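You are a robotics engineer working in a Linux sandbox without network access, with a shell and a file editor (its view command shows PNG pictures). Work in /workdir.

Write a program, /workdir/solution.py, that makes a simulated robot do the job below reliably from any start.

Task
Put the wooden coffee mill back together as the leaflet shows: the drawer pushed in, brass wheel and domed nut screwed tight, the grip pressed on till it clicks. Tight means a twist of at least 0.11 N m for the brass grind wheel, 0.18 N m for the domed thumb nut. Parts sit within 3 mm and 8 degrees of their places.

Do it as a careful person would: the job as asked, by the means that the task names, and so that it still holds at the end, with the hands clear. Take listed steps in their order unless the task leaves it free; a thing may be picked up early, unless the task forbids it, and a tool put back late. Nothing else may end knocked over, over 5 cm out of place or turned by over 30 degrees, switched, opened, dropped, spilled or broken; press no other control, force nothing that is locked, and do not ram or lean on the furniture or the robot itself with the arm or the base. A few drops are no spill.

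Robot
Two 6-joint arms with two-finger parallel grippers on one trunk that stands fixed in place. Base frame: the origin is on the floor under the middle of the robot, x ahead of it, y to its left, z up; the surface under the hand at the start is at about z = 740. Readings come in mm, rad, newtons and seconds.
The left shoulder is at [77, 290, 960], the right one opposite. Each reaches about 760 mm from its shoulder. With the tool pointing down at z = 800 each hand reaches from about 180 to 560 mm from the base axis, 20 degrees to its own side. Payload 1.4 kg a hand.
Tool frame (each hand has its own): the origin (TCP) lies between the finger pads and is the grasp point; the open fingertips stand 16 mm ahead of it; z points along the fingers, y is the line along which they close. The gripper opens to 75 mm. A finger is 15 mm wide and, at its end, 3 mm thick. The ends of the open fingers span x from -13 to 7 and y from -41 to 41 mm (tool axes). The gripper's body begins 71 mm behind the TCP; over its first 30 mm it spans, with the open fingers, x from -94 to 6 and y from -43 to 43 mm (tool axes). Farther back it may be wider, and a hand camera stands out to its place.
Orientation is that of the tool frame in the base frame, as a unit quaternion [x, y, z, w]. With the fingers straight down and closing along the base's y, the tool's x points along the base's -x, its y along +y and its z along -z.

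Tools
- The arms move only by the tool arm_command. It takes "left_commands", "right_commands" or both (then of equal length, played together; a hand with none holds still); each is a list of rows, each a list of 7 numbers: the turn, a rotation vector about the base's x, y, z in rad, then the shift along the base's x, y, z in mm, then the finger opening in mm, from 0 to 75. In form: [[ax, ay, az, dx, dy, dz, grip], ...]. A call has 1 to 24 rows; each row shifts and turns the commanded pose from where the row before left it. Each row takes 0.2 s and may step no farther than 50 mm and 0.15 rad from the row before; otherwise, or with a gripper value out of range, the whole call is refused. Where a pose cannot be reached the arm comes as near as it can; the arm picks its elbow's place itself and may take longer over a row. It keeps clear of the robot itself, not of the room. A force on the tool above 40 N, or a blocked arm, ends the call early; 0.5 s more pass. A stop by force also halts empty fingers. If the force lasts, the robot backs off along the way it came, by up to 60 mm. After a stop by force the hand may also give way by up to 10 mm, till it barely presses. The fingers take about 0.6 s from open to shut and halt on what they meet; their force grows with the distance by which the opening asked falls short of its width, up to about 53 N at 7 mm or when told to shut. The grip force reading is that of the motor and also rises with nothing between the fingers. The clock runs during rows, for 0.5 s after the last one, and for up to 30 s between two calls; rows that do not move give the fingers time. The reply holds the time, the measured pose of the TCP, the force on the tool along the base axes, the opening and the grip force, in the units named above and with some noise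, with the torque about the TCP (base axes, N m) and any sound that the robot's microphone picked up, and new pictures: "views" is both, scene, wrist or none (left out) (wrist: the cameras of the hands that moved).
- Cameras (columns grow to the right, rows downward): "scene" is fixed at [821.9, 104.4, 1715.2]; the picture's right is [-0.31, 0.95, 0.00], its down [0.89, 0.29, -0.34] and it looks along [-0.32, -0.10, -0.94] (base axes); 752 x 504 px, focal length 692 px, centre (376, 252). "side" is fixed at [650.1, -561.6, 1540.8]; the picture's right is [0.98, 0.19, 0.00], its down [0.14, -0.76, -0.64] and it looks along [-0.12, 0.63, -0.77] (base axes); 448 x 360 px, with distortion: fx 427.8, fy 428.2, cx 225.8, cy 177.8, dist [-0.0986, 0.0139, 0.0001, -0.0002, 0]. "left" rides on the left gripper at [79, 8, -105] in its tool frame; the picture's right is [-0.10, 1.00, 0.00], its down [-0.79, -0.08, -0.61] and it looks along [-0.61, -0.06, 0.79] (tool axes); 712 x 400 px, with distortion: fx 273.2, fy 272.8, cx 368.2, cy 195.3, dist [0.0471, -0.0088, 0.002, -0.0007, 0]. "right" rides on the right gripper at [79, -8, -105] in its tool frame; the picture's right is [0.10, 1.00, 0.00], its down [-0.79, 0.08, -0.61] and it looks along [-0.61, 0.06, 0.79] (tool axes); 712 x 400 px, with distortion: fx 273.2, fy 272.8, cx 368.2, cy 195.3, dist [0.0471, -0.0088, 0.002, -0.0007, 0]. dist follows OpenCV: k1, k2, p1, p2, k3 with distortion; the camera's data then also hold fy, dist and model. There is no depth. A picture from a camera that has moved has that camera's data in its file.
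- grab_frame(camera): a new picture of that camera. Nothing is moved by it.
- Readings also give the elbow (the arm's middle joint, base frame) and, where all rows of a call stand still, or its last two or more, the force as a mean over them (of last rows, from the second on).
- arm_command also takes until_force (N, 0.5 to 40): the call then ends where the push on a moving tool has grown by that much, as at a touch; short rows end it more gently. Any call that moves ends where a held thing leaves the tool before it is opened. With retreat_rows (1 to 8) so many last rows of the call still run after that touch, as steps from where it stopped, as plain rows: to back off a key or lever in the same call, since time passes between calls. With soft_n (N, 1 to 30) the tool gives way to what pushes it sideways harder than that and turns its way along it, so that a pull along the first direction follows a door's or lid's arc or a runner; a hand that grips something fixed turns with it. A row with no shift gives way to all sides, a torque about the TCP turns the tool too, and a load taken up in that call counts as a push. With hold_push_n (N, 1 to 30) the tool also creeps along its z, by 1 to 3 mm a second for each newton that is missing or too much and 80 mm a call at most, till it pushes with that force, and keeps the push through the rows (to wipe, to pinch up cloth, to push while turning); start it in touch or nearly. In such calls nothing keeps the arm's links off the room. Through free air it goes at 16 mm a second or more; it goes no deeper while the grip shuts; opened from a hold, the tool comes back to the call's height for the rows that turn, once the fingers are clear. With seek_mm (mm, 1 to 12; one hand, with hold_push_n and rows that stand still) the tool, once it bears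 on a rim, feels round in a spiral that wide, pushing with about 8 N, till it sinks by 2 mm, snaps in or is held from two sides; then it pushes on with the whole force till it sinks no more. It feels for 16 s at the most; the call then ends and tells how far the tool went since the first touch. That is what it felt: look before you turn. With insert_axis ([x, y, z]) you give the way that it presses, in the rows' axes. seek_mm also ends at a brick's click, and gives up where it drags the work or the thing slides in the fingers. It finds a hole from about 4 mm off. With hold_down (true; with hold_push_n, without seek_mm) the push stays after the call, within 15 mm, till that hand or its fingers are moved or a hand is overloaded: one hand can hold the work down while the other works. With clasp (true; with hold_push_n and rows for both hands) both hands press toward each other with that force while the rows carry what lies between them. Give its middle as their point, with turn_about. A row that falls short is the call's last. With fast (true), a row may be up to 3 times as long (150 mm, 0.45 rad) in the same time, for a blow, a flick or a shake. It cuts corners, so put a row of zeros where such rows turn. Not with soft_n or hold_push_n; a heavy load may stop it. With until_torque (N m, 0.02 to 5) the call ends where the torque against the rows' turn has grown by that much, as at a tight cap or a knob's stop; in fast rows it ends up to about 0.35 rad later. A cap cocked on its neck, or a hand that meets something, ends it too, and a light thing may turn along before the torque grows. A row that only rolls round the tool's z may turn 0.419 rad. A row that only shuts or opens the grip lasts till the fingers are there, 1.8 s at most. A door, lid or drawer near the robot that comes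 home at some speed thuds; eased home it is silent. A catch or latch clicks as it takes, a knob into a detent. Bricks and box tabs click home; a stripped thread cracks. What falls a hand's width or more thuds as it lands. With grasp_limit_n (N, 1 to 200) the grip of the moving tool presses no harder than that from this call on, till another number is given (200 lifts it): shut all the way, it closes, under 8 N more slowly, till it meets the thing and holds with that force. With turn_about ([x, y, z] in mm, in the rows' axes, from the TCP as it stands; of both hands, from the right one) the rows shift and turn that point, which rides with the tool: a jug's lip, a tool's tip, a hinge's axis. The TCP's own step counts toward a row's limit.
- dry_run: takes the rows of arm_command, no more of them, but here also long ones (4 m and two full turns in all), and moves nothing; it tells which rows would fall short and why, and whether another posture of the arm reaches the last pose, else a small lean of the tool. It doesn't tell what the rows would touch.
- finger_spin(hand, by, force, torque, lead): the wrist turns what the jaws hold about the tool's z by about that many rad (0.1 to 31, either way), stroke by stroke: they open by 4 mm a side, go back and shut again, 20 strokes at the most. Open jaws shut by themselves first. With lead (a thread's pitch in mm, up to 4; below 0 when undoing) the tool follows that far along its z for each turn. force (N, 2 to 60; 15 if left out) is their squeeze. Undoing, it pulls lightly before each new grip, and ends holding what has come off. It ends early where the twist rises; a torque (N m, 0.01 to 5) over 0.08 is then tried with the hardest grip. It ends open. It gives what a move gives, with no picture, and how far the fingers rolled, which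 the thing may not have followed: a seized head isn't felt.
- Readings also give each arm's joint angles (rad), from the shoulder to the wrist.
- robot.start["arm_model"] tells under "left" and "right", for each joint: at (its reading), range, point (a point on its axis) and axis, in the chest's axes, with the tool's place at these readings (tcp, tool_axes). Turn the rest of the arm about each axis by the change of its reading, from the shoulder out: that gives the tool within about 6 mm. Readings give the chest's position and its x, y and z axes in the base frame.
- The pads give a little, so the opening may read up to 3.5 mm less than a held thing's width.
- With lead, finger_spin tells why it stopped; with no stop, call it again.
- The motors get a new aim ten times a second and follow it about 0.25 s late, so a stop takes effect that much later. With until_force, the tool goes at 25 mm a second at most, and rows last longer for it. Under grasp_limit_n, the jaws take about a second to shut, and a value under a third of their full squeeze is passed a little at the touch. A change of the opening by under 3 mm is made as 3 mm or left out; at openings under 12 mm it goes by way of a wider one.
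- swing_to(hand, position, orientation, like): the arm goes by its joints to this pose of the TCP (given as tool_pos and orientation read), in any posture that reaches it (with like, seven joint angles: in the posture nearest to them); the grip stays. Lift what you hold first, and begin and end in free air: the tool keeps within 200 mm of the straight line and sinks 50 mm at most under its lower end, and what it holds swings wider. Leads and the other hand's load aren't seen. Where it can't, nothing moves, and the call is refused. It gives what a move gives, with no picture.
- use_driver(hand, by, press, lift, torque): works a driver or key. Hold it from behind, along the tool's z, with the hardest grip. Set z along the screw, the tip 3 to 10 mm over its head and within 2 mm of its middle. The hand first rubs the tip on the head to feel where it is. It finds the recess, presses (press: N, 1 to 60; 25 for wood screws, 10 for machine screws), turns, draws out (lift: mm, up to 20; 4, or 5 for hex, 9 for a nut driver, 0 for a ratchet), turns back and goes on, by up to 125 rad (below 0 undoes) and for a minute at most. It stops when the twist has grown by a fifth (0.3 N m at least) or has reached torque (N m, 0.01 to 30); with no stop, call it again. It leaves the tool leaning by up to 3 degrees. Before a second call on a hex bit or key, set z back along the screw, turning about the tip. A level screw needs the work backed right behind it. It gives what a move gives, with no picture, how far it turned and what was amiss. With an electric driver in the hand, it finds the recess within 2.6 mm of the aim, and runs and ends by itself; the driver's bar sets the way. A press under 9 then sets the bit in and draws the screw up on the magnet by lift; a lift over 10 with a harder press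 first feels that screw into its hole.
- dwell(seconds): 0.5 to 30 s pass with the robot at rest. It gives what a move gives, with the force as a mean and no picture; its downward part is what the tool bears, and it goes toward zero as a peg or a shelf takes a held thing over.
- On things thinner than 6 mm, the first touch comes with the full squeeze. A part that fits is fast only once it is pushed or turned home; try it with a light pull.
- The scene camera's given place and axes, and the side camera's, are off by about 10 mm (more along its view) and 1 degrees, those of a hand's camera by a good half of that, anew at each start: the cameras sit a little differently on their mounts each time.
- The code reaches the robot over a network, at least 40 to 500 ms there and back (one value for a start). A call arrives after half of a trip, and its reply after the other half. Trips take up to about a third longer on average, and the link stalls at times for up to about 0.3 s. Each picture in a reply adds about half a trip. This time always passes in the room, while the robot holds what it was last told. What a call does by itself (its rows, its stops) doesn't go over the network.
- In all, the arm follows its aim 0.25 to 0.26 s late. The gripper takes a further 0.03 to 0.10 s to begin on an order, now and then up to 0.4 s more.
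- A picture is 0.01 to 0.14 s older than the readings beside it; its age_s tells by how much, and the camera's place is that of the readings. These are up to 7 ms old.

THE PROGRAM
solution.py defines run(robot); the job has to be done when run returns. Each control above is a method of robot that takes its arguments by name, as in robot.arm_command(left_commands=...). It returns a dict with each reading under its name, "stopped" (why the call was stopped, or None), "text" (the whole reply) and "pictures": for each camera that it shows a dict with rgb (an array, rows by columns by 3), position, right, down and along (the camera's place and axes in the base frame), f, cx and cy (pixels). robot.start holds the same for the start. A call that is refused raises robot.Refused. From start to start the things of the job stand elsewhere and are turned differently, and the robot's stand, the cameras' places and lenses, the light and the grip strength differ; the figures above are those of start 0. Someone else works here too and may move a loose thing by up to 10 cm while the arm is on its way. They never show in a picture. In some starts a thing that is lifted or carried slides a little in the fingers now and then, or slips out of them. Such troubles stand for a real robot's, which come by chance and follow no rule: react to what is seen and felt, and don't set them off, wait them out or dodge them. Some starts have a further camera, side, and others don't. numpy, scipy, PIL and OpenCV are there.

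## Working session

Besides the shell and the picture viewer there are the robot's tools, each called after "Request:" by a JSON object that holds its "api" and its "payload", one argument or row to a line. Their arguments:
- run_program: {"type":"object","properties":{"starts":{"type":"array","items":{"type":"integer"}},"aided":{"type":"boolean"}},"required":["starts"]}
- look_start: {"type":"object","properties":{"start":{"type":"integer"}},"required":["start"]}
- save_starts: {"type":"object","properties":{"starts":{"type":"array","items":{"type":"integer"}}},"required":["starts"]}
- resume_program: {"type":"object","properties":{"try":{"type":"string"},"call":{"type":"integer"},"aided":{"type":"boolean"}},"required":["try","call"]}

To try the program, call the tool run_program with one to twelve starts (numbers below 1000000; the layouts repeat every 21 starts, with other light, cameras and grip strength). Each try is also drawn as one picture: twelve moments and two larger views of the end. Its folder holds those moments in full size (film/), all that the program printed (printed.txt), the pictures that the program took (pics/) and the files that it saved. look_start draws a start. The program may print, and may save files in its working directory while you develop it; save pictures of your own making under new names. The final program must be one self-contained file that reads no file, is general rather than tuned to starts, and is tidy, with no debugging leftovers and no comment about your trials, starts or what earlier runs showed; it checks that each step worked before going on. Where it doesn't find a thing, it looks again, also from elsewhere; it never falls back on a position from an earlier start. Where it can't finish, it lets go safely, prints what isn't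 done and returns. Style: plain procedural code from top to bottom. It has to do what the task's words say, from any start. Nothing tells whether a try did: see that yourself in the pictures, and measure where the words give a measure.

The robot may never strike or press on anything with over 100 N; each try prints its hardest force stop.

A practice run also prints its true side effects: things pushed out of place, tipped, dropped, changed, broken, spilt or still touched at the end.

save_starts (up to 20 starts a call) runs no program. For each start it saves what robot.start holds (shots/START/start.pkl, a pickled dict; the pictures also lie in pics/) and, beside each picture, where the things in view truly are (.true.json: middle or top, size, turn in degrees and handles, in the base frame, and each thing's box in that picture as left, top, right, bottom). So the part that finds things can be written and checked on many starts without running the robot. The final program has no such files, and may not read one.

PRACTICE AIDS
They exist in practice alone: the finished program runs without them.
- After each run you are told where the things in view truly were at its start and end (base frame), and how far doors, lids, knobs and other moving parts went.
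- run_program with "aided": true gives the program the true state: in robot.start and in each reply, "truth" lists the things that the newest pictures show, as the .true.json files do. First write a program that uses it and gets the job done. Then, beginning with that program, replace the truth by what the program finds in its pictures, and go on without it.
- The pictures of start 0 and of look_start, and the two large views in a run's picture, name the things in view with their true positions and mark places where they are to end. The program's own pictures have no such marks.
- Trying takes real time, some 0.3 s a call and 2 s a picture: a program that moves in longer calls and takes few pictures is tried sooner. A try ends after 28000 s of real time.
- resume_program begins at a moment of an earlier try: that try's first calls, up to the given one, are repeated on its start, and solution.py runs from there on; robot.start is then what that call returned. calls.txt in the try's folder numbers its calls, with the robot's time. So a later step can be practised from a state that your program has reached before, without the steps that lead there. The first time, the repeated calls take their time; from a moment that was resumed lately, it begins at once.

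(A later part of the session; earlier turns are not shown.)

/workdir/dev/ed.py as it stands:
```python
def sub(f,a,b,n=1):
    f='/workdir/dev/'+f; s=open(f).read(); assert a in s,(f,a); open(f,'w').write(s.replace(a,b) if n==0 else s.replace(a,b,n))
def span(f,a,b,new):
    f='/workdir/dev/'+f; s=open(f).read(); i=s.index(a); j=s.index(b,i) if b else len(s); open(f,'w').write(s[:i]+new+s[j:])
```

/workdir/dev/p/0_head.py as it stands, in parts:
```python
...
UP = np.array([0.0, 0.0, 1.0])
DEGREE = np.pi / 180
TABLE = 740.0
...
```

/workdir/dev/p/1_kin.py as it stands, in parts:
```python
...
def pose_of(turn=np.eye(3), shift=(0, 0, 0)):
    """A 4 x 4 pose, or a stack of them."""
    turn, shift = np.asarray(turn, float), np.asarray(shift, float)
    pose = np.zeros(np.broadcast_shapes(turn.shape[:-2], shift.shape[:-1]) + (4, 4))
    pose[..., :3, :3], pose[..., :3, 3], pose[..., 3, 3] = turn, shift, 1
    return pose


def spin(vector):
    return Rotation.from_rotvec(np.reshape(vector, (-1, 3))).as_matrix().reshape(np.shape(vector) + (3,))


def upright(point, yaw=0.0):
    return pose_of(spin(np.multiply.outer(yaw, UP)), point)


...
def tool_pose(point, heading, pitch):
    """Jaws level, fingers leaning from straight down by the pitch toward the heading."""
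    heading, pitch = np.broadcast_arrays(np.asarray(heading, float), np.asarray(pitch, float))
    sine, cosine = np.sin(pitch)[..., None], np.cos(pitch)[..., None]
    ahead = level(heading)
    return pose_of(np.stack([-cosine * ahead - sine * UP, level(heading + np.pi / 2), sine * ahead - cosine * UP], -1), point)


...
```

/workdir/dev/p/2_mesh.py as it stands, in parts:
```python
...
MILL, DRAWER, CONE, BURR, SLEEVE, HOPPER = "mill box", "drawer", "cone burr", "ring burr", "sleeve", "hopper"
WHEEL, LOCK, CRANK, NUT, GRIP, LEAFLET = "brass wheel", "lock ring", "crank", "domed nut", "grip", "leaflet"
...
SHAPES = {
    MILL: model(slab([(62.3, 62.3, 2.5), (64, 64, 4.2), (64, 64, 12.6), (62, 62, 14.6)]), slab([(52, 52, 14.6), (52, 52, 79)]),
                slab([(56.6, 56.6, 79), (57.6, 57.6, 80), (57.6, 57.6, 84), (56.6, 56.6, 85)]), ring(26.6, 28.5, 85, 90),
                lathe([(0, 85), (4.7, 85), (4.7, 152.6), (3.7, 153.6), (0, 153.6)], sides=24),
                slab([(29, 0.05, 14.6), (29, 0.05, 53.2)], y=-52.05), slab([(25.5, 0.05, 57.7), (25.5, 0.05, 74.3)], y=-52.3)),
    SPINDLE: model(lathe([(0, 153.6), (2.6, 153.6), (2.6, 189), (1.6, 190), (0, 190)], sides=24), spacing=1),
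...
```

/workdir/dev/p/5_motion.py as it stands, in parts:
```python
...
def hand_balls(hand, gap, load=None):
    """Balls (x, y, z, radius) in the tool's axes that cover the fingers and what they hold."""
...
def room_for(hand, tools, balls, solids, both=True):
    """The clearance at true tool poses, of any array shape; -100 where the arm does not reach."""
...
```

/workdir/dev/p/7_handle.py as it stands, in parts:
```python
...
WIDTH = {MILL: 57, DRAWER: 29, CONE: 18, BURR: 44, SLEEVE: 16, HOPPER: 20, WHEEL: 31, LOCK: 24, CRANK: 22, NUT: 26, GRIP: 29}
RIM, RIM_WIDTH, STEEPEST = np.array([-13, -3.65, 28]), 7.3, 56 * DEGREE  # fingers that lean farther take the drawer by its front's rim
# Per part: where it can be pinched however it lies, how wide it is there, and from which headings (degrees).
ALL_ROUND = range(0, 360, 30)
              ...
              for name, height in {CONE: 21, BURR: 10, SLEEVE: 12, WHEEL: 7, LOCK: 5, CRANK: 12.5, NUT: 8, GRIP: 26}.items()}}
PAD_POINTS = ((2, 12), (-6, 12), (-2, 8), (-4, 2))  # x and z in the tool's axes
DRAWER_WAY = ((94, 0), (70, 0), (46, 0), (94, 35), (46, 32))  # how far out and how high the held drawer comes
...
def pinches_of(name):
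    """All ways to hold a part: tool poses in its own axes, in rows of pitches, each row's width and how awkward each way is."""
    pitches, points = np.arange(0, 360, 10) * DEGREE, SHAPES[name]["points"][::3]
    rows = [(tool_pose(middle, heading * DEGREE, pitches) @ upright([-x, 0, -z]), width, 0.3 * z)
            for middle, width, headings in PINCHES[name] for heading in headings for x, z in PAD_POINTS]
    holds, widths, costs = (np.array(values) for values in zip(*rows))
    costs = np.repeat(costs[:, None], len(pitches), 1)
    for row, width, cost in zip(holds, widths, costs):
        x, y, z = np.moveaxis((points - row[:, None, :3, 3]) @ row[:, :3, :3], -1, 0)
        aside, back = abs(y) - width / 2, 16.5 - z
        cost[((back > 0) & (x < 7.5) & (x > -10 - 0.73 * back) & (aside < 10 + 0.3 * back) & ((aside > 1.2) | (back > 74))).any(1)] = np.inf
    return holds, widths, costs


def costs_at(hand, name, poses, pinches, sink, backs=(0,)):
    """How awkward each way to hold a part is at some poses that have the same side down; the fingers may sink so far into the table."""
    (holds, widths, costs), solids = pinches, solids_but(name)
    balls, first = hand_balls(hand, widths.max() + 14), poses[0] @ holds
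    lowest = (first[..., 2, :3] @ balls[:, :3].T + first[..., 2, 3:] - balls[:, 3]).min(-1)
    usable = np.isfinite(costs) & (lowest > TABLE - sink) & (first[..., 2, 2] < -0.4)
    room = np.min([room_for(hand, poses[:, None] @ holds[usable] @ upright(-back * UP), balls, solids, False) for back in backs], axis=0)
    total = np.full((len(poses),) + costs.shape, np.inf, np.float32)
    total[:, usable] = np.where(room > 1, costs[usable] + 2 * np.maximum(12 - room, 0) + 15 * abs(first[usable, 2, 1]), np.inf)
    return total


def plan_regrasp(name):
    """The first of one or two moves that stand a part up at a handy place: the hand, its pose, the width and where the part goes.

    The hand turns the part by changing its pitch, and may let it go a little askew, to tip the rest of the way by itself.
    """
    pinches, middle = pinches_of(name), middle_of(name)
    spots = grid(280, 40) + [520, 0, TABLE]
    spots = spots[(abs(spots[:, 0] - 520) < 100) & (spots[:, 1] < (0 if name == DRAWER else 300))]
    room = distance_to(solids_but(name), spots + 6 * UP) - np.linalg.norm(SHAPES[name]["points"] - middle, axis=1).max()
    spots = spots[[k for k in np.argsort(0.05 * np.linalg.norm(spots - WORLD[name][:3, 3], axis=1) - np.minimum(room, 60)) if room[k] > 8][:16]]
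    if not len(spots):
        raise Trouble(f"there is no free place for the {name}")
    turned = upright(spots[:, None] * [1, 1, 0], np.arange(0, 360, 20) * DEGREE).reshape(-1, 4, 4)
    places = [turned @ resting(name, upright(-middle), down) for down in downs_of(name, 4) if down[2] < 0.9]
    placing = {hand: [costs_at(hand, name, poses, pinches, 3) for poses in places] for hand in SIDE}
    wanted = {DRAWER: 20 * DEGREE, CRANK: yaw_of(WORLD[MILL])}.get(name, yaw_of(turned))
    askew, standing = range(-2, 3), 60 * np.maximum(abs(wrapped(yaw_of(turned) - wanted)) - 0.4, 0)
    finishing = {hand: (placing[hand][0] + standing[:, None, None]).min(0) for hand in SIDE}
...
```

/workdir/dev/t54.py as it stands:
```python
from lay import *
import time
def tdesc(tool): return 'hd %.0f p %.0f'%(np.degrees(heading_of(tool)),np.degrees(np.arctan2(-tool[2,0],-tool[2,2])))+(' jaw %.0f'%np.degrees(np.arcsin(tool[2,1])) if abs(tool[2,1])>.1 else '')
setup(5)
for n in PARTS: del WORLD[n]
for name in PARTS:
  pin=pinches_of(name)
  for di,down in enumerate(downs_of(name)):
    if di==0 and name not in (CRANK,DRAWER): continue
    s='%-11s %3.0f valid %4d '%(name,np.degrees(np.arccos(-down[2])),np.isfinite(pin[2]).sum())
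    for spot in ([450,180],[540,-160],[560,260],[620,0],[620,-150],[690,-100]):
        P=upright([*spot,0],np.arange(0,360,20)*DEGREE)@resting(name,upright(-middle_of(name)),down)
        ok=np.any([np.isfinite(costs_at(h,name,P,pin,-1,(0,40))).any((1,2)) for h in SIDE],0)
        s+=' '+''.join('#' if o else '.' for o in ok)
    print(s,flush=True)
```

```bash
cd /workdir/dev; cat > e1.py <<'E'
from ed import *
span('p/7_handle.py','# Per part: where it can be pinched','PAD_POINTS','''# Per part: where it can be pinched however it lies, how wide it is there, and the turns that set the jaws' line there.
ACROSS, ENDWISE = np.outer(np.arange(0, 360, 30) * DEGREE, UP), np.outer([90, -90], [DEGREE, 0, 0])
PINCHES = {DRAWER: [((0, 20, 16), 52, ACROSS[3::6]), ((0, -14.6, 20.5), 29, ACROSS[::6]), ((0, 40, 16.3), 33, ENDWISE)],
           HOPPER: [(8 * UP, 52, ACROSS), (45 * UP, 20, ACROSS)], CONE: [(21 * UP, 18, ACROSS), (3 * UP, 30, ACROSS), (13 * UP, 26, ENDWISE)],
           CRANK: [(12.5 * UP, 22, ACROSS), (5 * UP, 22, ACROSS[::6]), (8 * UP, 16, ENDWISE)],
           **{name: [(height * UP, WIDTH[name], ACROSS), (length / 2 * UP, length, ENDWISE)] for name, height, length in
              ((BURR, 10, 20), (SLEEVE, 12, 22), (WHEEL, 7, 12), (LOCK, 5, 8), (NUT, 8, 21.5), (GRIP, 26, 37))}}
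''')
sub('p/7_handle.py','''    rows = [(tool_pose(middle, heading * DEGREE, pitches) @ upright([-x, 0, -z]), width, 0.3 * z)
            for middle, width, headings in PINCHES[name] for heading in headings for x, z in PAD_POINTS]''','''    rows = [(pose_of(spin(turn), middle) @ tool_pose(np.zeros(3), 0, pitches) @ upright([-x, 0, -z]), width, 0.3 * z)
            for middle, width, turns in PINCHES[name] for turn in turns for x, z in PAD_POINTS]''')
sub('p/7_handle.py','''    total[:, usable] = np.where(room > 1, costs[usable] + 2 * np.maximum(12 - room, 0) + 15 * abs(first[usable, 2, 1]), np.inf)''',
'''    total[:, usable] = np.where(room > -2, costs[usable] + 0.3 * np.maximum(12 - room, 0) ** 2 + 30 * abs(first[usable, 2, 1]), np.inf)''')
sub('p/7_handle.py','''    balls, first = hand_balls(hand, widths.max() + 14), poses[0] @ holds
    lowest = (first[..., 2, :3] @ balls[:, :3].T + first[..., 2, 3:] - balls[:, 3]).min(-1)
    usable = np.isfinite(costs) & (lowest > TABLE - sink) & (first[..., 2, 2] < -0.4)
    room = np.min([room_for(hand, poses[:, None] @ holds[usable] @ upright(-back * UP), balls, solids, False) for back in backs], axis=0)
    total = np.full((len(poses),) + costs.shape, np.inf, np.float32)
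    total[:, usable] = ''','''    first, total = poses[0] @ holds, np.full((len(poses),) + costs.shape, np.inf, np.float32)
    for width in np.unique(widths):
        balls = hand_balls(hand, width + 14)
        lowest = (first[..., 2, :3] @ balls[:, :3].T + first[..., 2, 3:] - balls[:, 3]).min(-1)
        usable = (widths == width)[:, None] & np.isfinite(costs) & (lowest > TABLE - sink) & (first[..., 2, 2] < -0.4)
        if usable.any():
            room = np.min([room_for(hand, poses[:, None] @ holds[usable] @ upright(-back * UP), balls, solids, False) for back in backs], axis=0)
            total[:, usable] = ''')
sub('p/7_handle.py','np.arange(0, 360, 10) * DEGREE, SHAPES','np.arange(5, 360, 10) * DEGREE, SHAPES')
sub('p/7_handle.py','if room[k] > 8][:16]]','if room[k] > 5][:12]]')
sub('p/7_handle.py','''    spots = spots[(abs(spots[:, 0] - 520) < 100) & (spots[:, 1] < (0 if name == DRAWER else 300))]''','''    spots = spots[abs(spots[:, 0] - 540) < 110]''')
E
PYTHONPATH=. python3 e1.py; (timeout 560 python3 t53.py 0 > /tmp/a.txt &) ; timeout 560 python3 t54.py; sleep 420; cat /tmp/a.txt
```

```text
drawer        0 valid  387  ################## ################## ################## .##.....#......... ################## ##...###...##.....
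drawer       90 valid  387  ################## ################## ################## .#.....##......... ...######...###### .....###..........
drawer       90 valid  387  ################## ################## ################## .#.....##......... ...######...###### .....###..........
drawer       90 valid  387  #..###...##..##... #...#....#...#.... .#.#.##...#.#.##.. .................. ....#........#.... ..................
drawer      176 valid  387  ################## ################## ################## ..........#.....## ################## ..............###.
cone burr   106 valid 2271  ################## ################## ################## ..##.....#.....##. ################## ###...###.##.###..
cone burr   180 valid 2271  ################## ################## ################## ################## ################## ##################
ring burr    90 valid 2016  ################## ################## ################## .##.##.##.##.##.## ################## ##################
sleeve       90 valid 2016  ################## ################## ################## .#..###.#.#..##..# ################## ###..###.###..###.
hopper       64 valid  553  ################## ################## ################## .##.#####..####... ###############.## ######...####....#
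hopper      180 valid  553  ################## ################## ################## ################## ################## ##################
brass wheel  90 valid 2016  ################## ################## ################## .#.####.#.#.####.# ################## ####.###.####.###.
lock ring    90 valid 2016  ################## ################## ################## .#.####.#.#.####.# ################## ###..###.###..###.
crank         0 valid  977  ################## ################## ################## #...####...#.###.. ################## #######.###.##.###
crank        90 valid  977  ################## ################## ################## ....#.........##.. #####...######...# ####......##......
crank        90 valid  977  ################## ################## ################## ....#.........##.. #####...######...# ####......##......
crank       176 valid  977  ################## ################## ################## .....##.....##.... #####...######...# .........####.....
domed nut    90 valid 2016  ################## ################## ################## .#.####.#.#.####.# ################## ####.###.####.###.
domed nut   180 valid 2016  ################## ################## ################## ################## ################## ##################
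grip         81 valid 2016  ################## ################## ################## .#.#.##.#.#.##...# ################## .##..###.####.###.
grip        180 valid 2016  ################## ################## ################## ################## ################## ##################
drawer 0 at [ 695. -210.]: OK 0s
drawer 90 at [683. -88.]: FAIL no hand can take the drawer as it lies 2s
drawer 90 at [ 618. -195.]: FAIL no hand can take the drawer as it lies 2s
drawer 90 at [ 636. -169.]: FAIL no hand can take the drawer as it lies 2s
drawer 176 at [ 675. -147.]: FAIL no hand can take the drawer as it lies 3s
cone burr 106 at [ 557. -101.]: [r w30 hd 81 p 41 > hd -60 p 41 lean 106] [r w30 hd -60 p 51 > hd 120 p -35 lean 20] OK 17s
cone burr 180 at [629.  -5.]: FAIL no hand can take the cone burr as it lies 8s
ring burr 90 at [ 421. -139.]: [r w20 hd 105 p 25 > hd -10 p 25 lean 90] [r w44 hd 80 p 55 > hd -100 p -35 lean 0] OK 38s
sleeve 90 at [ 607. -135.]: [r w22 hd 46 p 35 > hd 70 p 35 lean 90] [r w16 hd -20 p 45 > hd -100 p -35 lean 10] OK 22s
hopper 64 at [ 438. -157.]: [r w20 hd -108 p -39 > hd -30 p 25 lean 0] OK 5s
hopper 180 at [ 529. -173.]: [r w52 hd -106 p -55 > hd -46 p 54 jaw 27 lean 73] [r w20 hd -56 p 1 > hd 20 p 65 lean 0] OK 11s
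brass wheel 90 at [453. 185.]: [l w12 hd -93 p 35 > hd -50 p 35 lean 90] [l w31 hd 40 p 45 > hd -120 p -35 lean 10] OK 24s
lock ring 90 at [550. 340.]: [l w24 hd 39 p 5 > hd 100 p 5 lean 90] [l w24 hd 100 p -35 > hd -0 p 45 lean 10] OK 35s
crank 0 at [432. 100.]: OK 1s
crank 90 at [493. 249.]: [l w16 hd 65 p -4 > hd -121 p -4 lean 90] [l w16 hd -121 p -4 > hd -121 p -4 lean 90] [l w16 hd -121 p -4 > hd -121 p -4 lean 90] [l w16 hd -121 p -4 > hd -121 p -4 lean 90] 26s
crank 90 at [497. 182.]: [l w16 hd -55 p 24 > hd -39 p 24 lean 90] [l w22 hd -129 p -15 > hd -30 p 55 lean 20] OK 10s
crank 176 at [543. 221.]: FAIL no hand can take the crank as it lies 5s
domed nut 90 at [620. -10.]: FAIL no hand can take the domed nut as it lies 14s
domed nut 180 at [686. -22.]: FAIL no hand can take the domed nut as it lies 11s
grip 81 at [531. 159.]: [l w29 hd 19 p 14 > hd 80 p 14 lean 81] [l w29 hd 80 p -36 > hd -0 p 45 lean 0] OK 53s
grip 180 at [507. 251.]: [l w29 hd 82 p 45 > hd 90 p -44 lean 91] [l w29 hd 90 p 36 > hd 90 p -45 lean 0] OK 46s
```

```bash
cd /workdir/dev; wc -l p/*.py; cat mk.sh; ls /workdir/runs | tail -20
```

```text
    44 p/0_head.py
   156 p/1_kin.py
   166 p/2_mesh.py
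   238 p/3_vision.py
   126 p/4_calib.py
   229 p/5_motion.py
   136 p/6_survey.py
   321 p/7_handle.py
   442 p/8_act.py
   139 p/9_find.py
    95 p/A_job.py
  2092 total
#!/bin/bash
cd /workdir/dev; cat "$@" > ../solution.py; python3 -m py_compile ../solution.py && echo built
042_start12
042_start13
042_start3
042_start6
042_start7
042_start8
043_start3
044_start3
045_start8
046_start8
047_start1
047_start11
047_start12
047_start15
047_start2
047_start3
047_start4
047_start5
047_start7
047_start9
```

```bash
cd /workdir/dev; cat p/0_head.py p/1_kin.py p/2_mesh.py
```

```text
"""Puts the wooden coffee mill together with two arms."""
import cv2
import numpy as np
from scipy import linalg, ndimage, sparse
from scipy.sparse.csgraph import connected_components
from scipy.spatial.distance import cdist
from scipy.spatial.transform import Rotation

# Lengths are in mm, angles in rad, forces in N.
UP = np.array([0.0, 0.0, 1.0])
DEGREE = np.pi / 180
TABLE = 740.0
SIDE = {"left": 1.0, "right": -1.0}
OTHER = {"left": "right", "right": "left"}

ARM_ROOT = np.array([60.0, 300.0, 960.0])
UPPER_ARM, FOREARM, TOOL_AHEAD, TOOL_ASIDE = 264.0, np.hypot(245, 60), 166.3, 44.0
JOINT_LOW = np.array([-1.2, -1.5, 0.48, -1.45, -1.45, -1.98])
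JOINT_HIGH = np.array([1.2, 2.0, 3.0, 1.45, 1.45, 1.98])
STIFFNESS = np.array([80.0, 80.0, 80.0, 10.0, 10.0, 10.0])  # N m per rad
ROW_GRAIN = np.repeat([10.0, 1e4], 3)
FRICTION = np.array([0.15, 0.25, 0.3, 0.22, 0.25, 0.22]) * DEGREE

# What an arm's readings leave out: where each kind of error lies in the vector, its usual value and its spread.
OFFSET, SAG, PLAY, MOUNT, BASE = (slice(k, k + 6) for k in range(0, 30, 6))
USUAL_ERRORS = np.r_[np.zeros(6), np.array([0, 0.045, 0.035, 0.32, 0.37, 0]) * DEGREE,
                     -0.37, -0.04, -0.04, -0.03, -0.12, -0.14, np.zeros(6), 0, 0, 0, 0, -0.9 * DEGREE, 0]
ERROR_SPREAD = np.r_[np.array([1, 1, 1, 4, 2.5, 3]) * DEGREE, np.array([1e-3, 0.012, 0.02, 0.06, 0.1, 1e-3]) * DEGREE,
                     0.1, 0.03, 0.03, 0.03, 0.03, 0.05, 7, 4, 7, np.full(3, 0.4 * DEGREE),
                     12, 4, 6, np.array([0.2, 0.2, 0.01]) * DEGREE]
EDGE_NOISE = 0.7
POSE_SLACK = np.r_[0.35, 0.6, 0.35, np.full(3, 0.07 * DEGREE)]
SCENE_SLACK = np.r_[15, 15, 25, np.full(3, 1.2 * DEGREE)]

ARM = {}       # per hand: calibration, last command and what it holds
WORLD = {}     # per thing: its pose in the room
MOUNTED = []   # the things that ride on the mill
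LINK = {}      # the robot and its newest readings


class Trouble(Exception):
    """A step of the job that could not be done."""


# ---------------------------------------------------------------- poses

def pose_of(turn=np.eye(3), shift=(0, 0, 0)):
    """A 4 x 4 pose, or a stack of them."""
    turn, shift = np.asarray(turn, float), np.asarray(shift, float)
    pose = np.zeros(np.broadcast_shapes(turn.shape[:-2], shift.shape[:-1]) + (4, 4))
    pose[..., :3, :3], pose[..., :3, 3], pose[..., 3, 3] = turn, shift, 1
    return pose


def spin(vector):
    return Rotation.from_rotvec(np.reshape(vector, (-1, 3))).as_matrix().reshape(np.shape(vector) + (3,))


def upright(point, yaw=0.0):
    return pose_of(spin(np.multiply.outer(yaw, UP)), point)


def apply(pose, points):
    return np.asarray(points, float) @ pose[:3, :3].T + pose[:3, 3]


def shifted(pose, shift):
    return pose_of(pose[..., :3, :3], pose[..., :3, 3] + shift)


def nudged(pose, step):
    """The pose shifted by step[:3] and turned about its own origin by step[3:], both in room axes."""
    return pose_of(spin(step[..., 3:]) @ pose[..., :3, :3], pose[..., :3, 3] + step[..., :3])


def step_between(start, end):
    turn = Rotation.from_matrix(end[..., :3, :3] @ np.swapaxes(start[..., :3, :3], -1, -2))
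    return np.concatenate([end[..., :3, 3] - start[..., :3, 3], turn.as_rotvec()], -1)


def swung(pose, point, angle):
    """The pose turned about the vertical through a point."""
    return upright(point, angle) @ shifted(pose, -np.asarray(point, float))


def yaw_of(pose):
    return np.arctan2(pose[..., 1, 0] - pose[..., 0, 1], pose[..., 0, 0] + pose[..., 1, 1])


def lean_of(pose):
    return np.arccos(np.clip(pose[..., 2, 2], -1, 1))


def wrapped(angle, period=2 * np.pi):
    return (angle + period / 2) % period - period / 2


def level(angle):
    """The horizontal unit vector of a heading."""
    return np.stack([np.cos(angle), np.sin(angle), np.zeros_like(angle)], -1)


def tool_pose(point, heading, pitch):
    """Jaws level, fingers leaning from straight down by the pitch toward the heading."""
    heading, pitch = np.broadcast_arrays(np.asarray(heading, float), np.asarray(pitch, float))
    sine, cosine = np.sin(pitch)[..., None], np.cos(pitch)[..., None]
    ahead = level(heading)
    return pose_of(np.stack([-cosine * ahead - sine * UP, level(heading + np.pi / 2), sine * ahead - cosine * UP], -1), point)


# ---------------------------------------------------------------- the arms

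def chain(hand, joints):
    """Tool pose and link points for joints (azimuth, shoulder, elbow, wrist pitch, wrist swing, roll)."""
    azimuth, shoulder, elbow, wrist, swing, roll = np.moveaxis(np.asarray(joints, float)[..., None], -2, 0)
    out, across = level(azimuth[..., 0]), level(azimuth[..., 0] + np.pi / 2)

    def way(angle):
        return np.sin(angle) * out + np.cos(angle) * UP

    root = ARM_ROOT * [1, SIDE[hand], 1] + 20 * out
    knee = root + UPPER_ARM * way(shoulder)
    bend = knee + 60 * way(shoulder + elbow - np.pi / 2)
    cuff = bend + 245 * way(shoulder + elbow)
    palm = cuff + 74 * way(shoulder + elbow + wrist)
    under = way(shoulder + elbow + wrist + np.pi / 2)
    z = np.cos(swing) * way(shoulder + elbow + wrist) + np.sin(swing) * across
    x = np.cos(roll) * under + np.sin(roll) * np.cross(z, under)
    tool = pose_of(np.stack([x, np.cross(z, x), z], -1), palm + TOOL_AHEAD * z + TOOL_ASIDE * x)
    return tool, (root, knee, bend, cuff, palm, under)


def unchain(hand, tool):
    """The joints that give a tool pose; out of reach, the elbow comes out straight."""
    x, z = tool[..., :3, 0], tool[..., :3, 2]
    palm = tool[..., :3, 3] - TOOL_AHEAD * z - TOOL_ASIDE * x - ARM_ROOT * [1, SIDE[hand], 1]
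    azimuth = np.arctan2(palm[..., 1], palm[..., 0])
    out = level(azimuth)
    swing = np.arcsin(np.clip((z * level(azimuth + np.pi / 2)).sum(-1), -1, 1))
    pitch = np.arctan2((z * out).sum(-1), -z[..., 2])
    reach, rise = (palm * out).sum(-1) - 20 - 74 * np.sin(pitch), palm[..., 2] + 74 * np.cos(pitch)
    fold = np.arccos(np.clip((reach ** 2 + rise ** 2 - UPPER_ARM ** 2 - FOREARM ** 2) / (2 * UPPER_ARM * FOREARM), -1, 1))
    shoulder = np.arctan2(reach, rise) - np.arctan2(FOREARM * np.sin(fold), UPPER_ARM + FOREARM * np.cos(fold))
    elbow = fold + np.arctan2(60, 245)
    under = -np.cos(pitch)[..., None] * out - np.sin(pitch)[..., None] * UP
    roll = np.arctan2((x * np.cross(z, under)).sum(-1), (x * under).sum(-1))
    return np.stack([azimuth, shoulder, elbow, np.pi - pitch - shoulder - elbow, swing, roll], -1)


def gravity_load(hand, joints):
    """The torque of the arm's own weight on each joint, in N m."""
    tool, (root, knee, bend, cuff, palm, _) = chain(hand, joints[..., None, :] + 1e-4 * np.eye(7, 6))
    energy = 9.81e-3 * (0.735 * (root + knee) + 0.49 * (bend + cuff) + 0.235 * (cuff + palm)
                        + 1.1 * palm + 73.5 * tool[..., :3, 2])[..., 2]
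    return (energy[..., 6:] - energy[..., :6]) / 1e-4


def joint_error(errors, load, lag):
    """How far the links stand from the motors' readings: offset, sag under their weight, and play."""
    return errors[..., OFFSET] + errors[..., SAG] * load + errors[..., PLAY] * np.clip(lag, -0.008, 0.008)


def base_of(hand, errors):
    root = ARM_ROOT * [1, SIDE[hand], 1]
    return nudged(upright(root), errors[..., BASE]) @ upright(-root)


def mount_of(hand, errors):
    return nudged(ARM[hand]["mount"], errors[..., MOUNT])


def true_tool(hand, joints, lag):
    """Where the fingers truly are when the motors read these joints and trail their aim by lag."""
    arm = ARM[hand]
    return arm["base"] @ chain(hand, joints + joint_error(arm["errors"], gravity_load(hand, joints), lag))[0] @ arm["fingers"]


def link_joints(hand, tool):
    """The angles of the links that put the fingers at a true pose."""
    return unchain(hand, np.linalg.inv(ARM[hand]["base"]) @ tool @ np.linalg.inv(ARM[hand]["fingers"]))


def motor_joints(hand, links):
    return links - joint_error(ARM[hand]["errors"], gravity_load(hand, links), 0.0)


def range_left(hand, links):
    """How far the joints are from the ends of their range; a stretched arm is unsteady and bends its wrist less far."""
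    motors = motor_joints(hand, links)
    return np.min([(motors - JOINT_LOW).min(-1), (JOINT_HIGH - motors).min(-1), 0.4 * (motors[..., 2] - 0.6),
                   1.05 + 0.42 * motors[..., 2] - motors[..., 3]], axis=0)


def jacobian(hand, joints):
    """For each joint, the tool's shift (m) and turn per rad."""
    tools = chain(hand, joints[..., None, :] + 1e-5 * np.eye(7, 6))[0]
    return step_between(tools[..., 6:, :, :].repeat(6, -3).reshape(-1, 4, 4), tools[..., :6, :, :].reshape(-1, 4, 4)).reshape(
        joints.shape + (6,)) * np.repeat([1e2, 1e5], 3)


# ---------------------------------------------------------------- shapes

def tube(rings):
    """Corners and quadrilateral faces of a solid given as a row of closed rings."""
    count, sides = rings.shape[:2]
    faces = [[i * sides + k, i * sides + (k + 1) % sides, (i + 1) * sides + (k + 1) % sides, (i + 1) * sides + k]
             for i in range(count - 1) for k in range(sides)]
    return rings.reshape(-1, 3), np.array(faces)


def lathe(profile, pose=np.eye(4), sides=32):
    """A turned solid from (radius, height) pairs, running from the foot outward and up."""
    circle = level(np.arange(sides) * 2 * np.pi / sides)
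    return tube(np.array([apply(pose, radius * circle + height * UP) for radius, height in profile]))


def loft(levels):
    """A solid from rectangles (x from, x to, y from, y to, height), running as for lathe."""
    return tube(np.array([[[x1, y1, z], [x0, y1, z], [x0, y0, z], [x1, y0, z]] for x0, x1, y0, y1, z in levels], float))


def slab(profile, x=0.0, y=0.0):
    """A closed solid from (half width, half depth, height) triples around (x, y)."""
    profile = [(0, 0, profile[0][2]), *profile, (0, 0, profile[-1][2])]
    return loft([(x - a, x + a, y - b, y + b, z) for a, b, z in profile])


def model(*solids, spacing=1.5, counts=None):
    """Triangles of some solids, and points along their edges with the normals of the two faces there."""
    triangles, edges = [], []
    for corners, faces in solids:
        quad = corners[faces]
        normal = np.cross(quad[:, 2] - quad[:, 0], quad[:, 3] - quad[:, 1])
        normal /= np.linalg.norm(normal, axis=1, keepdims=True) + 1e-12
        triangles += [quad[:, [0, 1, 2]], quad[:, [0, 2, 3]]]
        owner = {(face[k], face[(k + 1) % 4]): i for i, face in enumerate(faces.tolist()) for k in range(4)}
        edges += [[corners[a], corners[b], normal[i], normal[owner[b, a]]]
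                  for (a, b), i in owner.items() if a < b and (b, a) in owner]
    edges, triangles = np.array(edges), np.concatenate(triangles)
    bend, length = (edges[:, 2] * edges[:, 3]).sum(1), np.linalg.norm(edges[:, 1] - edges[:, 0], axis=1)
    if counts is None:
        counts = np.where((bend < 0.9999) & (length > 0.2), np.ceil(length / spacing), 0).astype(int)
    share = np.concatenate([(np.arange(count) + 0.5) / max(count, 1) for count in counts])[:, None]
    edges, bend, length = (np.repeat(values, counts, axis=0) for values in (edges, bend, length))
    area = np.linalg.norm(np.cross(triangles[:, 1] - triangles[:, 0], triangles[:, 2] - triangles[:, 0]), axis=1)
    return {"points": edges[:, 0] + share * (edges[:, 1] - edges[:, 0]), "along": (edges[:, 1] - edges[:, 0]) / length[:, None],
            "normals": edges[:, 2:], "sharp": bend < 0.75, "triangles": triangles[area > 1e-6], "counts": counts}


def ring(bore, radius, low, high, pose=np.eye(4)):
    return lathe([(bore, low), (radius, low), (radius, high), (bore, high), (bore, low)], pose)


def finger(side):
    """A finger in the tool's axes, with its pad on the middle plane."""
    levels = [(0, 0, 0, -66), (-60, 7.4, 23, -66), (-60, 7.4, 23, -54), (-44, 6.7, 17.3, -38), (-33.7, 6.1, 11.4, -23),
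              (-26, 5.7, 6.4, -8), (-9.6, 5.8, 2.7, 14.6), (-8, 4.4, 1, 15.5), (0, 0, 0.5, 15.5)]
    return loft([(back, front, *sorted((0.5 * side, thick * side)), z) for back, front, thick, z in levels])


def box(x, y, low, high, at=(0, 0), rounding=0.0):
    """A solid to keep clear of: its pose, its half sizes and the radius of its upright edges."""
    return upright([*at, (low + high) / 2]), np.array([x, y, (high - low) / 2]), rounding


def post(radius, low, high, at=(0, 0)):
    return box(radius, radius, low, high, at, radius)


MILL, DRAWER, CONE, BURR, SLEEVE, HOPPER = "mill box", "drawer", "cone burr", "ring burr", "sleeve", "hopper"
WHEEL, LOCK, CRANK, NUT, GRIP, LEAFLET = "brass wheel", "lock ring", "crank", "domed nut", "grip", "leaflet"
SPINDLE, PIN, SPOKES = "spindle", "crank pin", "hopper spokes"
PARTS = [DRAWER, CONE, BURR, SLEEVE, HOPPER, WHEEL, LOCK, CRANK, NUT, GRIP]  # in the leaflet's order
ROUND = [CONE, BURR, SLEEVE, WHEEL, LOCK, NUT, GRIP, SPINDLE, PIN]
THROW = np.array([77.5, 0.0, 0.0])
PIN_PROFILE = [(0, 0), (9.1, 0), (9.1, 7.4), (2.8, 7.4), (2.8, 20.5), (1.8, 22), (0, 22)]
SPOKE_SOLIDS = [slab([(15, 3.8, 44), (15, 3.8, 48.8)], x) for x in (-24, 24)]

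# Each thing's origin is at the middle of its foot; the crank's is under its hub, the drawer's behind its front.
SHAPES = {
    MILL: model(slab([(62.3, 62.3, 2.5), (64, 64, 4.2), (64, 64, 12.6), (62, 62, 14.6)]), slab([(52, 52, 14.6), (52, 52, 79)]),
                slab([(56.6, 56.6, 79), (57.6, 57.6, 80), (57.6, 57.6, 84), (56.6, 56.6, 85)]), ring(26.6, 28.5, 85, 90),
                lathe([(0, 85), (4.7, 85), (4.7, 152.6), (3.7, 153.6), (0, 153.6)], sides=24),
                slab([(29, 0.05, 14.6), (29, 0.05, 53.2)], y=-52.05), slab([(25.5, 0.05, 57.7), (25.5, 0.05, 74.3)], y=-52.3)),
    SPINDLE: model(lathe([(0, 153.6), (2.6, 153.6), (2.6, 189), (1.6, 190), (0, 190)], sides=24), spacing=1),
    DRAWER: model(loft([(0, 0, 0, 0, 0), (-26, 26, 0, 76.5, 0), (-26, 26, 0, 76.5, 32.6), (-22.3, 22.3, 0, 72.8, 32.6),
                        (-22.3, 22.3, 0, 72.8, 3), (0, 0, 0, 0, 3)]), slab([(27.5, 3.65, 0), (27.5, 3.65, 37.9)], y=-3.65),
                  lathe([(0, 0), (4.5, 0), (4.5, 11), (9.8, 11), (9.8, 22), (0, 22)], pose_of(spin([np.pi / 2, 0, 0]), [0, -7.3, 20.5]))),
    CONE: model(lathe([(5.1, 0), (15.1, 0), (15.1, 3.8), (10.9, 14.4), (8.9, 14.4), (8.9, 26), (5.1, 26), (5.1, 0)])),
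    BURR: model(lathe([(16.4, 0), (22, 0), (22, 18.5), (20.7, 19.8), (16.4, 19.8), (16.4, 0)])),
    SLEEVE: model(ring(5.15, 8, 0, 22)),
    HOPPER: model(lathe([(23, 0), (26, 0), (26, 17), (42, 33), (42, 48.8), (39, 48.8), (39, 34), (23, 18), (23, 0)], sides=48),
                  ring(5.4, 10, 41, 48.8), *SPOKE_SOLIDS),
    SPOKES: model(*SPOKE_SOLIDS),
    WHEEL: model(ring(5, 15.5, 0, 12.4)),
    LOCK: model(ring(3.2, 11.9, 0, 8.2)),
    CRANK: model(ring(3, 11, 0, 16), slab([(30, 6.6, 0), (30, 6.6, 7.5)], 39), lathe(PIN_PROFILE, upright(THROW))),
    PIN: model(lathe(PIN_PROFILE), spacing=1),
    NUT: model(lathe([(0, 0), (12.8, 0), (12.8, 13.5), (12, 13.5), (9.3, 18.7), (6.2, 20.8), (0, 21.5)])),
    GRIP: model(lathe([(0, 0), (11, 0), (11, 20.6), (14.4, 22.3), (14.6, 28.3), (13.9, 31.5), (7.1, 37), (0, 37.2)])),
    LEAFLET: model(loft([(0, 0, -93, -93, 2), (-210, 210, -96, -90, 2), (-210, 210, 55, 61, 264), (0, 0, 58, 58, 264)]), spacing=4),
}
FINGERS = {side: model(finger(side)) for side in (1, -1)}

SOLIDS = {
    MILL: [box(64, 64, 0, 15), box(52, 52, 15, 79), box(58, 58, 79, 85), post(28.5, 85, 90), post(4.8, 85, 154)],
    SPINDLE: [post(2.8, 154, 190)], PIN: [],
    DRAWER: [box(28, 3.7, 0, 38, (0, -3.7)), box(10, 11, 10, 31, (0, -18)), box(26, 38, 0, 3, (0, 38)), box(26, 2, 0, 33, (0, 74.5)),
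             box(2, 38, 0, 33, (-24, 38)), box(2, 38, 0, 33, (24, 38))],
    CONE: [post(15, 0, 8), post(13, 8, 15), post(9, 15, 26)], BURR: [post(22, 0, 20)], SLEEVE: [post(8, 0, 22)],
    HOPPER: [post(26, 0, 20), post(42, 25, 49)], WHEEL: [post(16, 0, 12)], LOCK: [post(12, 0, 8)],
    CRANK: [post(11, 0, 16), box(39, 7, 0, 8, (39, 0)), post(9.5, 0, 8, THROW[:2]), post(3, 8, 22, THROW[:2])],
    NUT: [post(13, 0, 21.5)], GRIP: [post(11, 0, 21), post(14.5, 21, 37)],
    LEAFLET: [(pose_of(spin([-30 * DEGREE, 0, 0]), [0, -17.5, 133]), np.array([210, 3, 152]), 0.0), box(210, 96, 0, 6), box(30, 50, 0, 170, (0, 48))],
}
# Places that are not this job's: the robot's own trunk and the neighbouring work places with their leaflets.
KEEP_OUT = [box(150, 230, 0, 900), box(190, 300, TABLE, TABLE + 22, (570, -625)), box(190, 200, TABLE, TABLE + 45, (570, -715)),
            box(400, 200, TABLE, TABLE + 270, (500, 830)),
            *((upright([261, -620, TABLE], np.pi / 2) @ pose, half + 4, 0.0) for pose, half, _ in SOLIDS[LEAFLET])]
WEIGHT = {DRAWER: 0.9, CONE: 0.5, BURR: 0.9, HOPPER: 1.3, WHEEL: 0.6, CRANK: 0.5, NUT: 0.5}
EXTENT = {name: np.linalg.norm(shape["points"], axis=1).max() for name, shape in SHAPES.items()}
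# Per part: the directions, in its own axes, that may point down once it has fallen over. Plain rings are alike either way up.
FALLEN = {DRAWER: [(1, 0, 0), (-1, 0, 0), (0, 1, 0), (0, 0.07, 1)], CRANK: [(0.025, 1, 0), (0.025, -1, 0), (-0.07, 0, 1)],
          CONE: [(1, 0, 0.28), UP], HOPPER: [(1, 0, -0.48), UP], NUT: [(1, 0, 0), UP], GRIP: [(1, 0, -0.15), UP],
          **dict.fromkeys((BURR, SLEEVE, WHEEL, LOCK), [(1, 0, 0)])}


def surface_of(name, count=40):
    """Points spread evenly over a thing's faces."""
    triangles, random = SHAPES[name]["triangles"], np.random.default_rng(0)
    area = np.linalg.norm(np.cross(triangles[:, 1] - triangles[:, 0], triangles[:, 2] - triangles[:, 0]), axis=1)
    return np.einsum("nk,nkj->nj", random.dirichlet(np.ones(3), count), triangles[random.choice(len(area), count, p=area / area.sum())])


def middle_of(name):
    points = SHAPES[name]["points"]
    return (points.min(0) + points.max(0)) / 2


def downs_of(name, sides=1):
    """The directions in a thing's own axes that may point down, its foot's first; a turned part is tried on so many sides."""
    downs = [-UP]
    for down in FALLEN.get(name, ()):
        count = sides if name not in (DRAWER, CRANK) and down[0] else 1
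        downs += list(spin(np.outer(np.arange(count) * 2 * np.pi / count, UP)) @ down / np.linalg.norm(down))
    return np.array(downs)


def touching(name, pose):
    """A thing's pose when it is lowered or raised till it just touches the table."""
    return shifted(pose, (TABLE - pose[2, 3] - min((SHAPES[name]["points"] @ pose[2, :3]).min(), 0)) * UP)


def resting(name, pose, down=None):
    """A thing's pose when it is tipped about its middle to rest on the table: on a given side, or on the nearest."""
    downs = downs_of(name, 360)
    now = pose[:3, :3] @ (downs[(downs @ pose[2, :3]).argmin()] if down is None else down)
    tip = spin(level(np.arctan2(now[0], -now[1])) * np.arccos(np.clip(-now[2], -1, 1)))
    return touching(name, pose_of(tip @ pose[:3, :3], apply(pose, middle_of(name))) @ upright(-middle_of(name)))


def spins_freely(name, pose):
    """Whether a thing looks the same however it is turned about the vertical."""
    return name in ROUND and abs(pose[2, 2]) > 0.8
```

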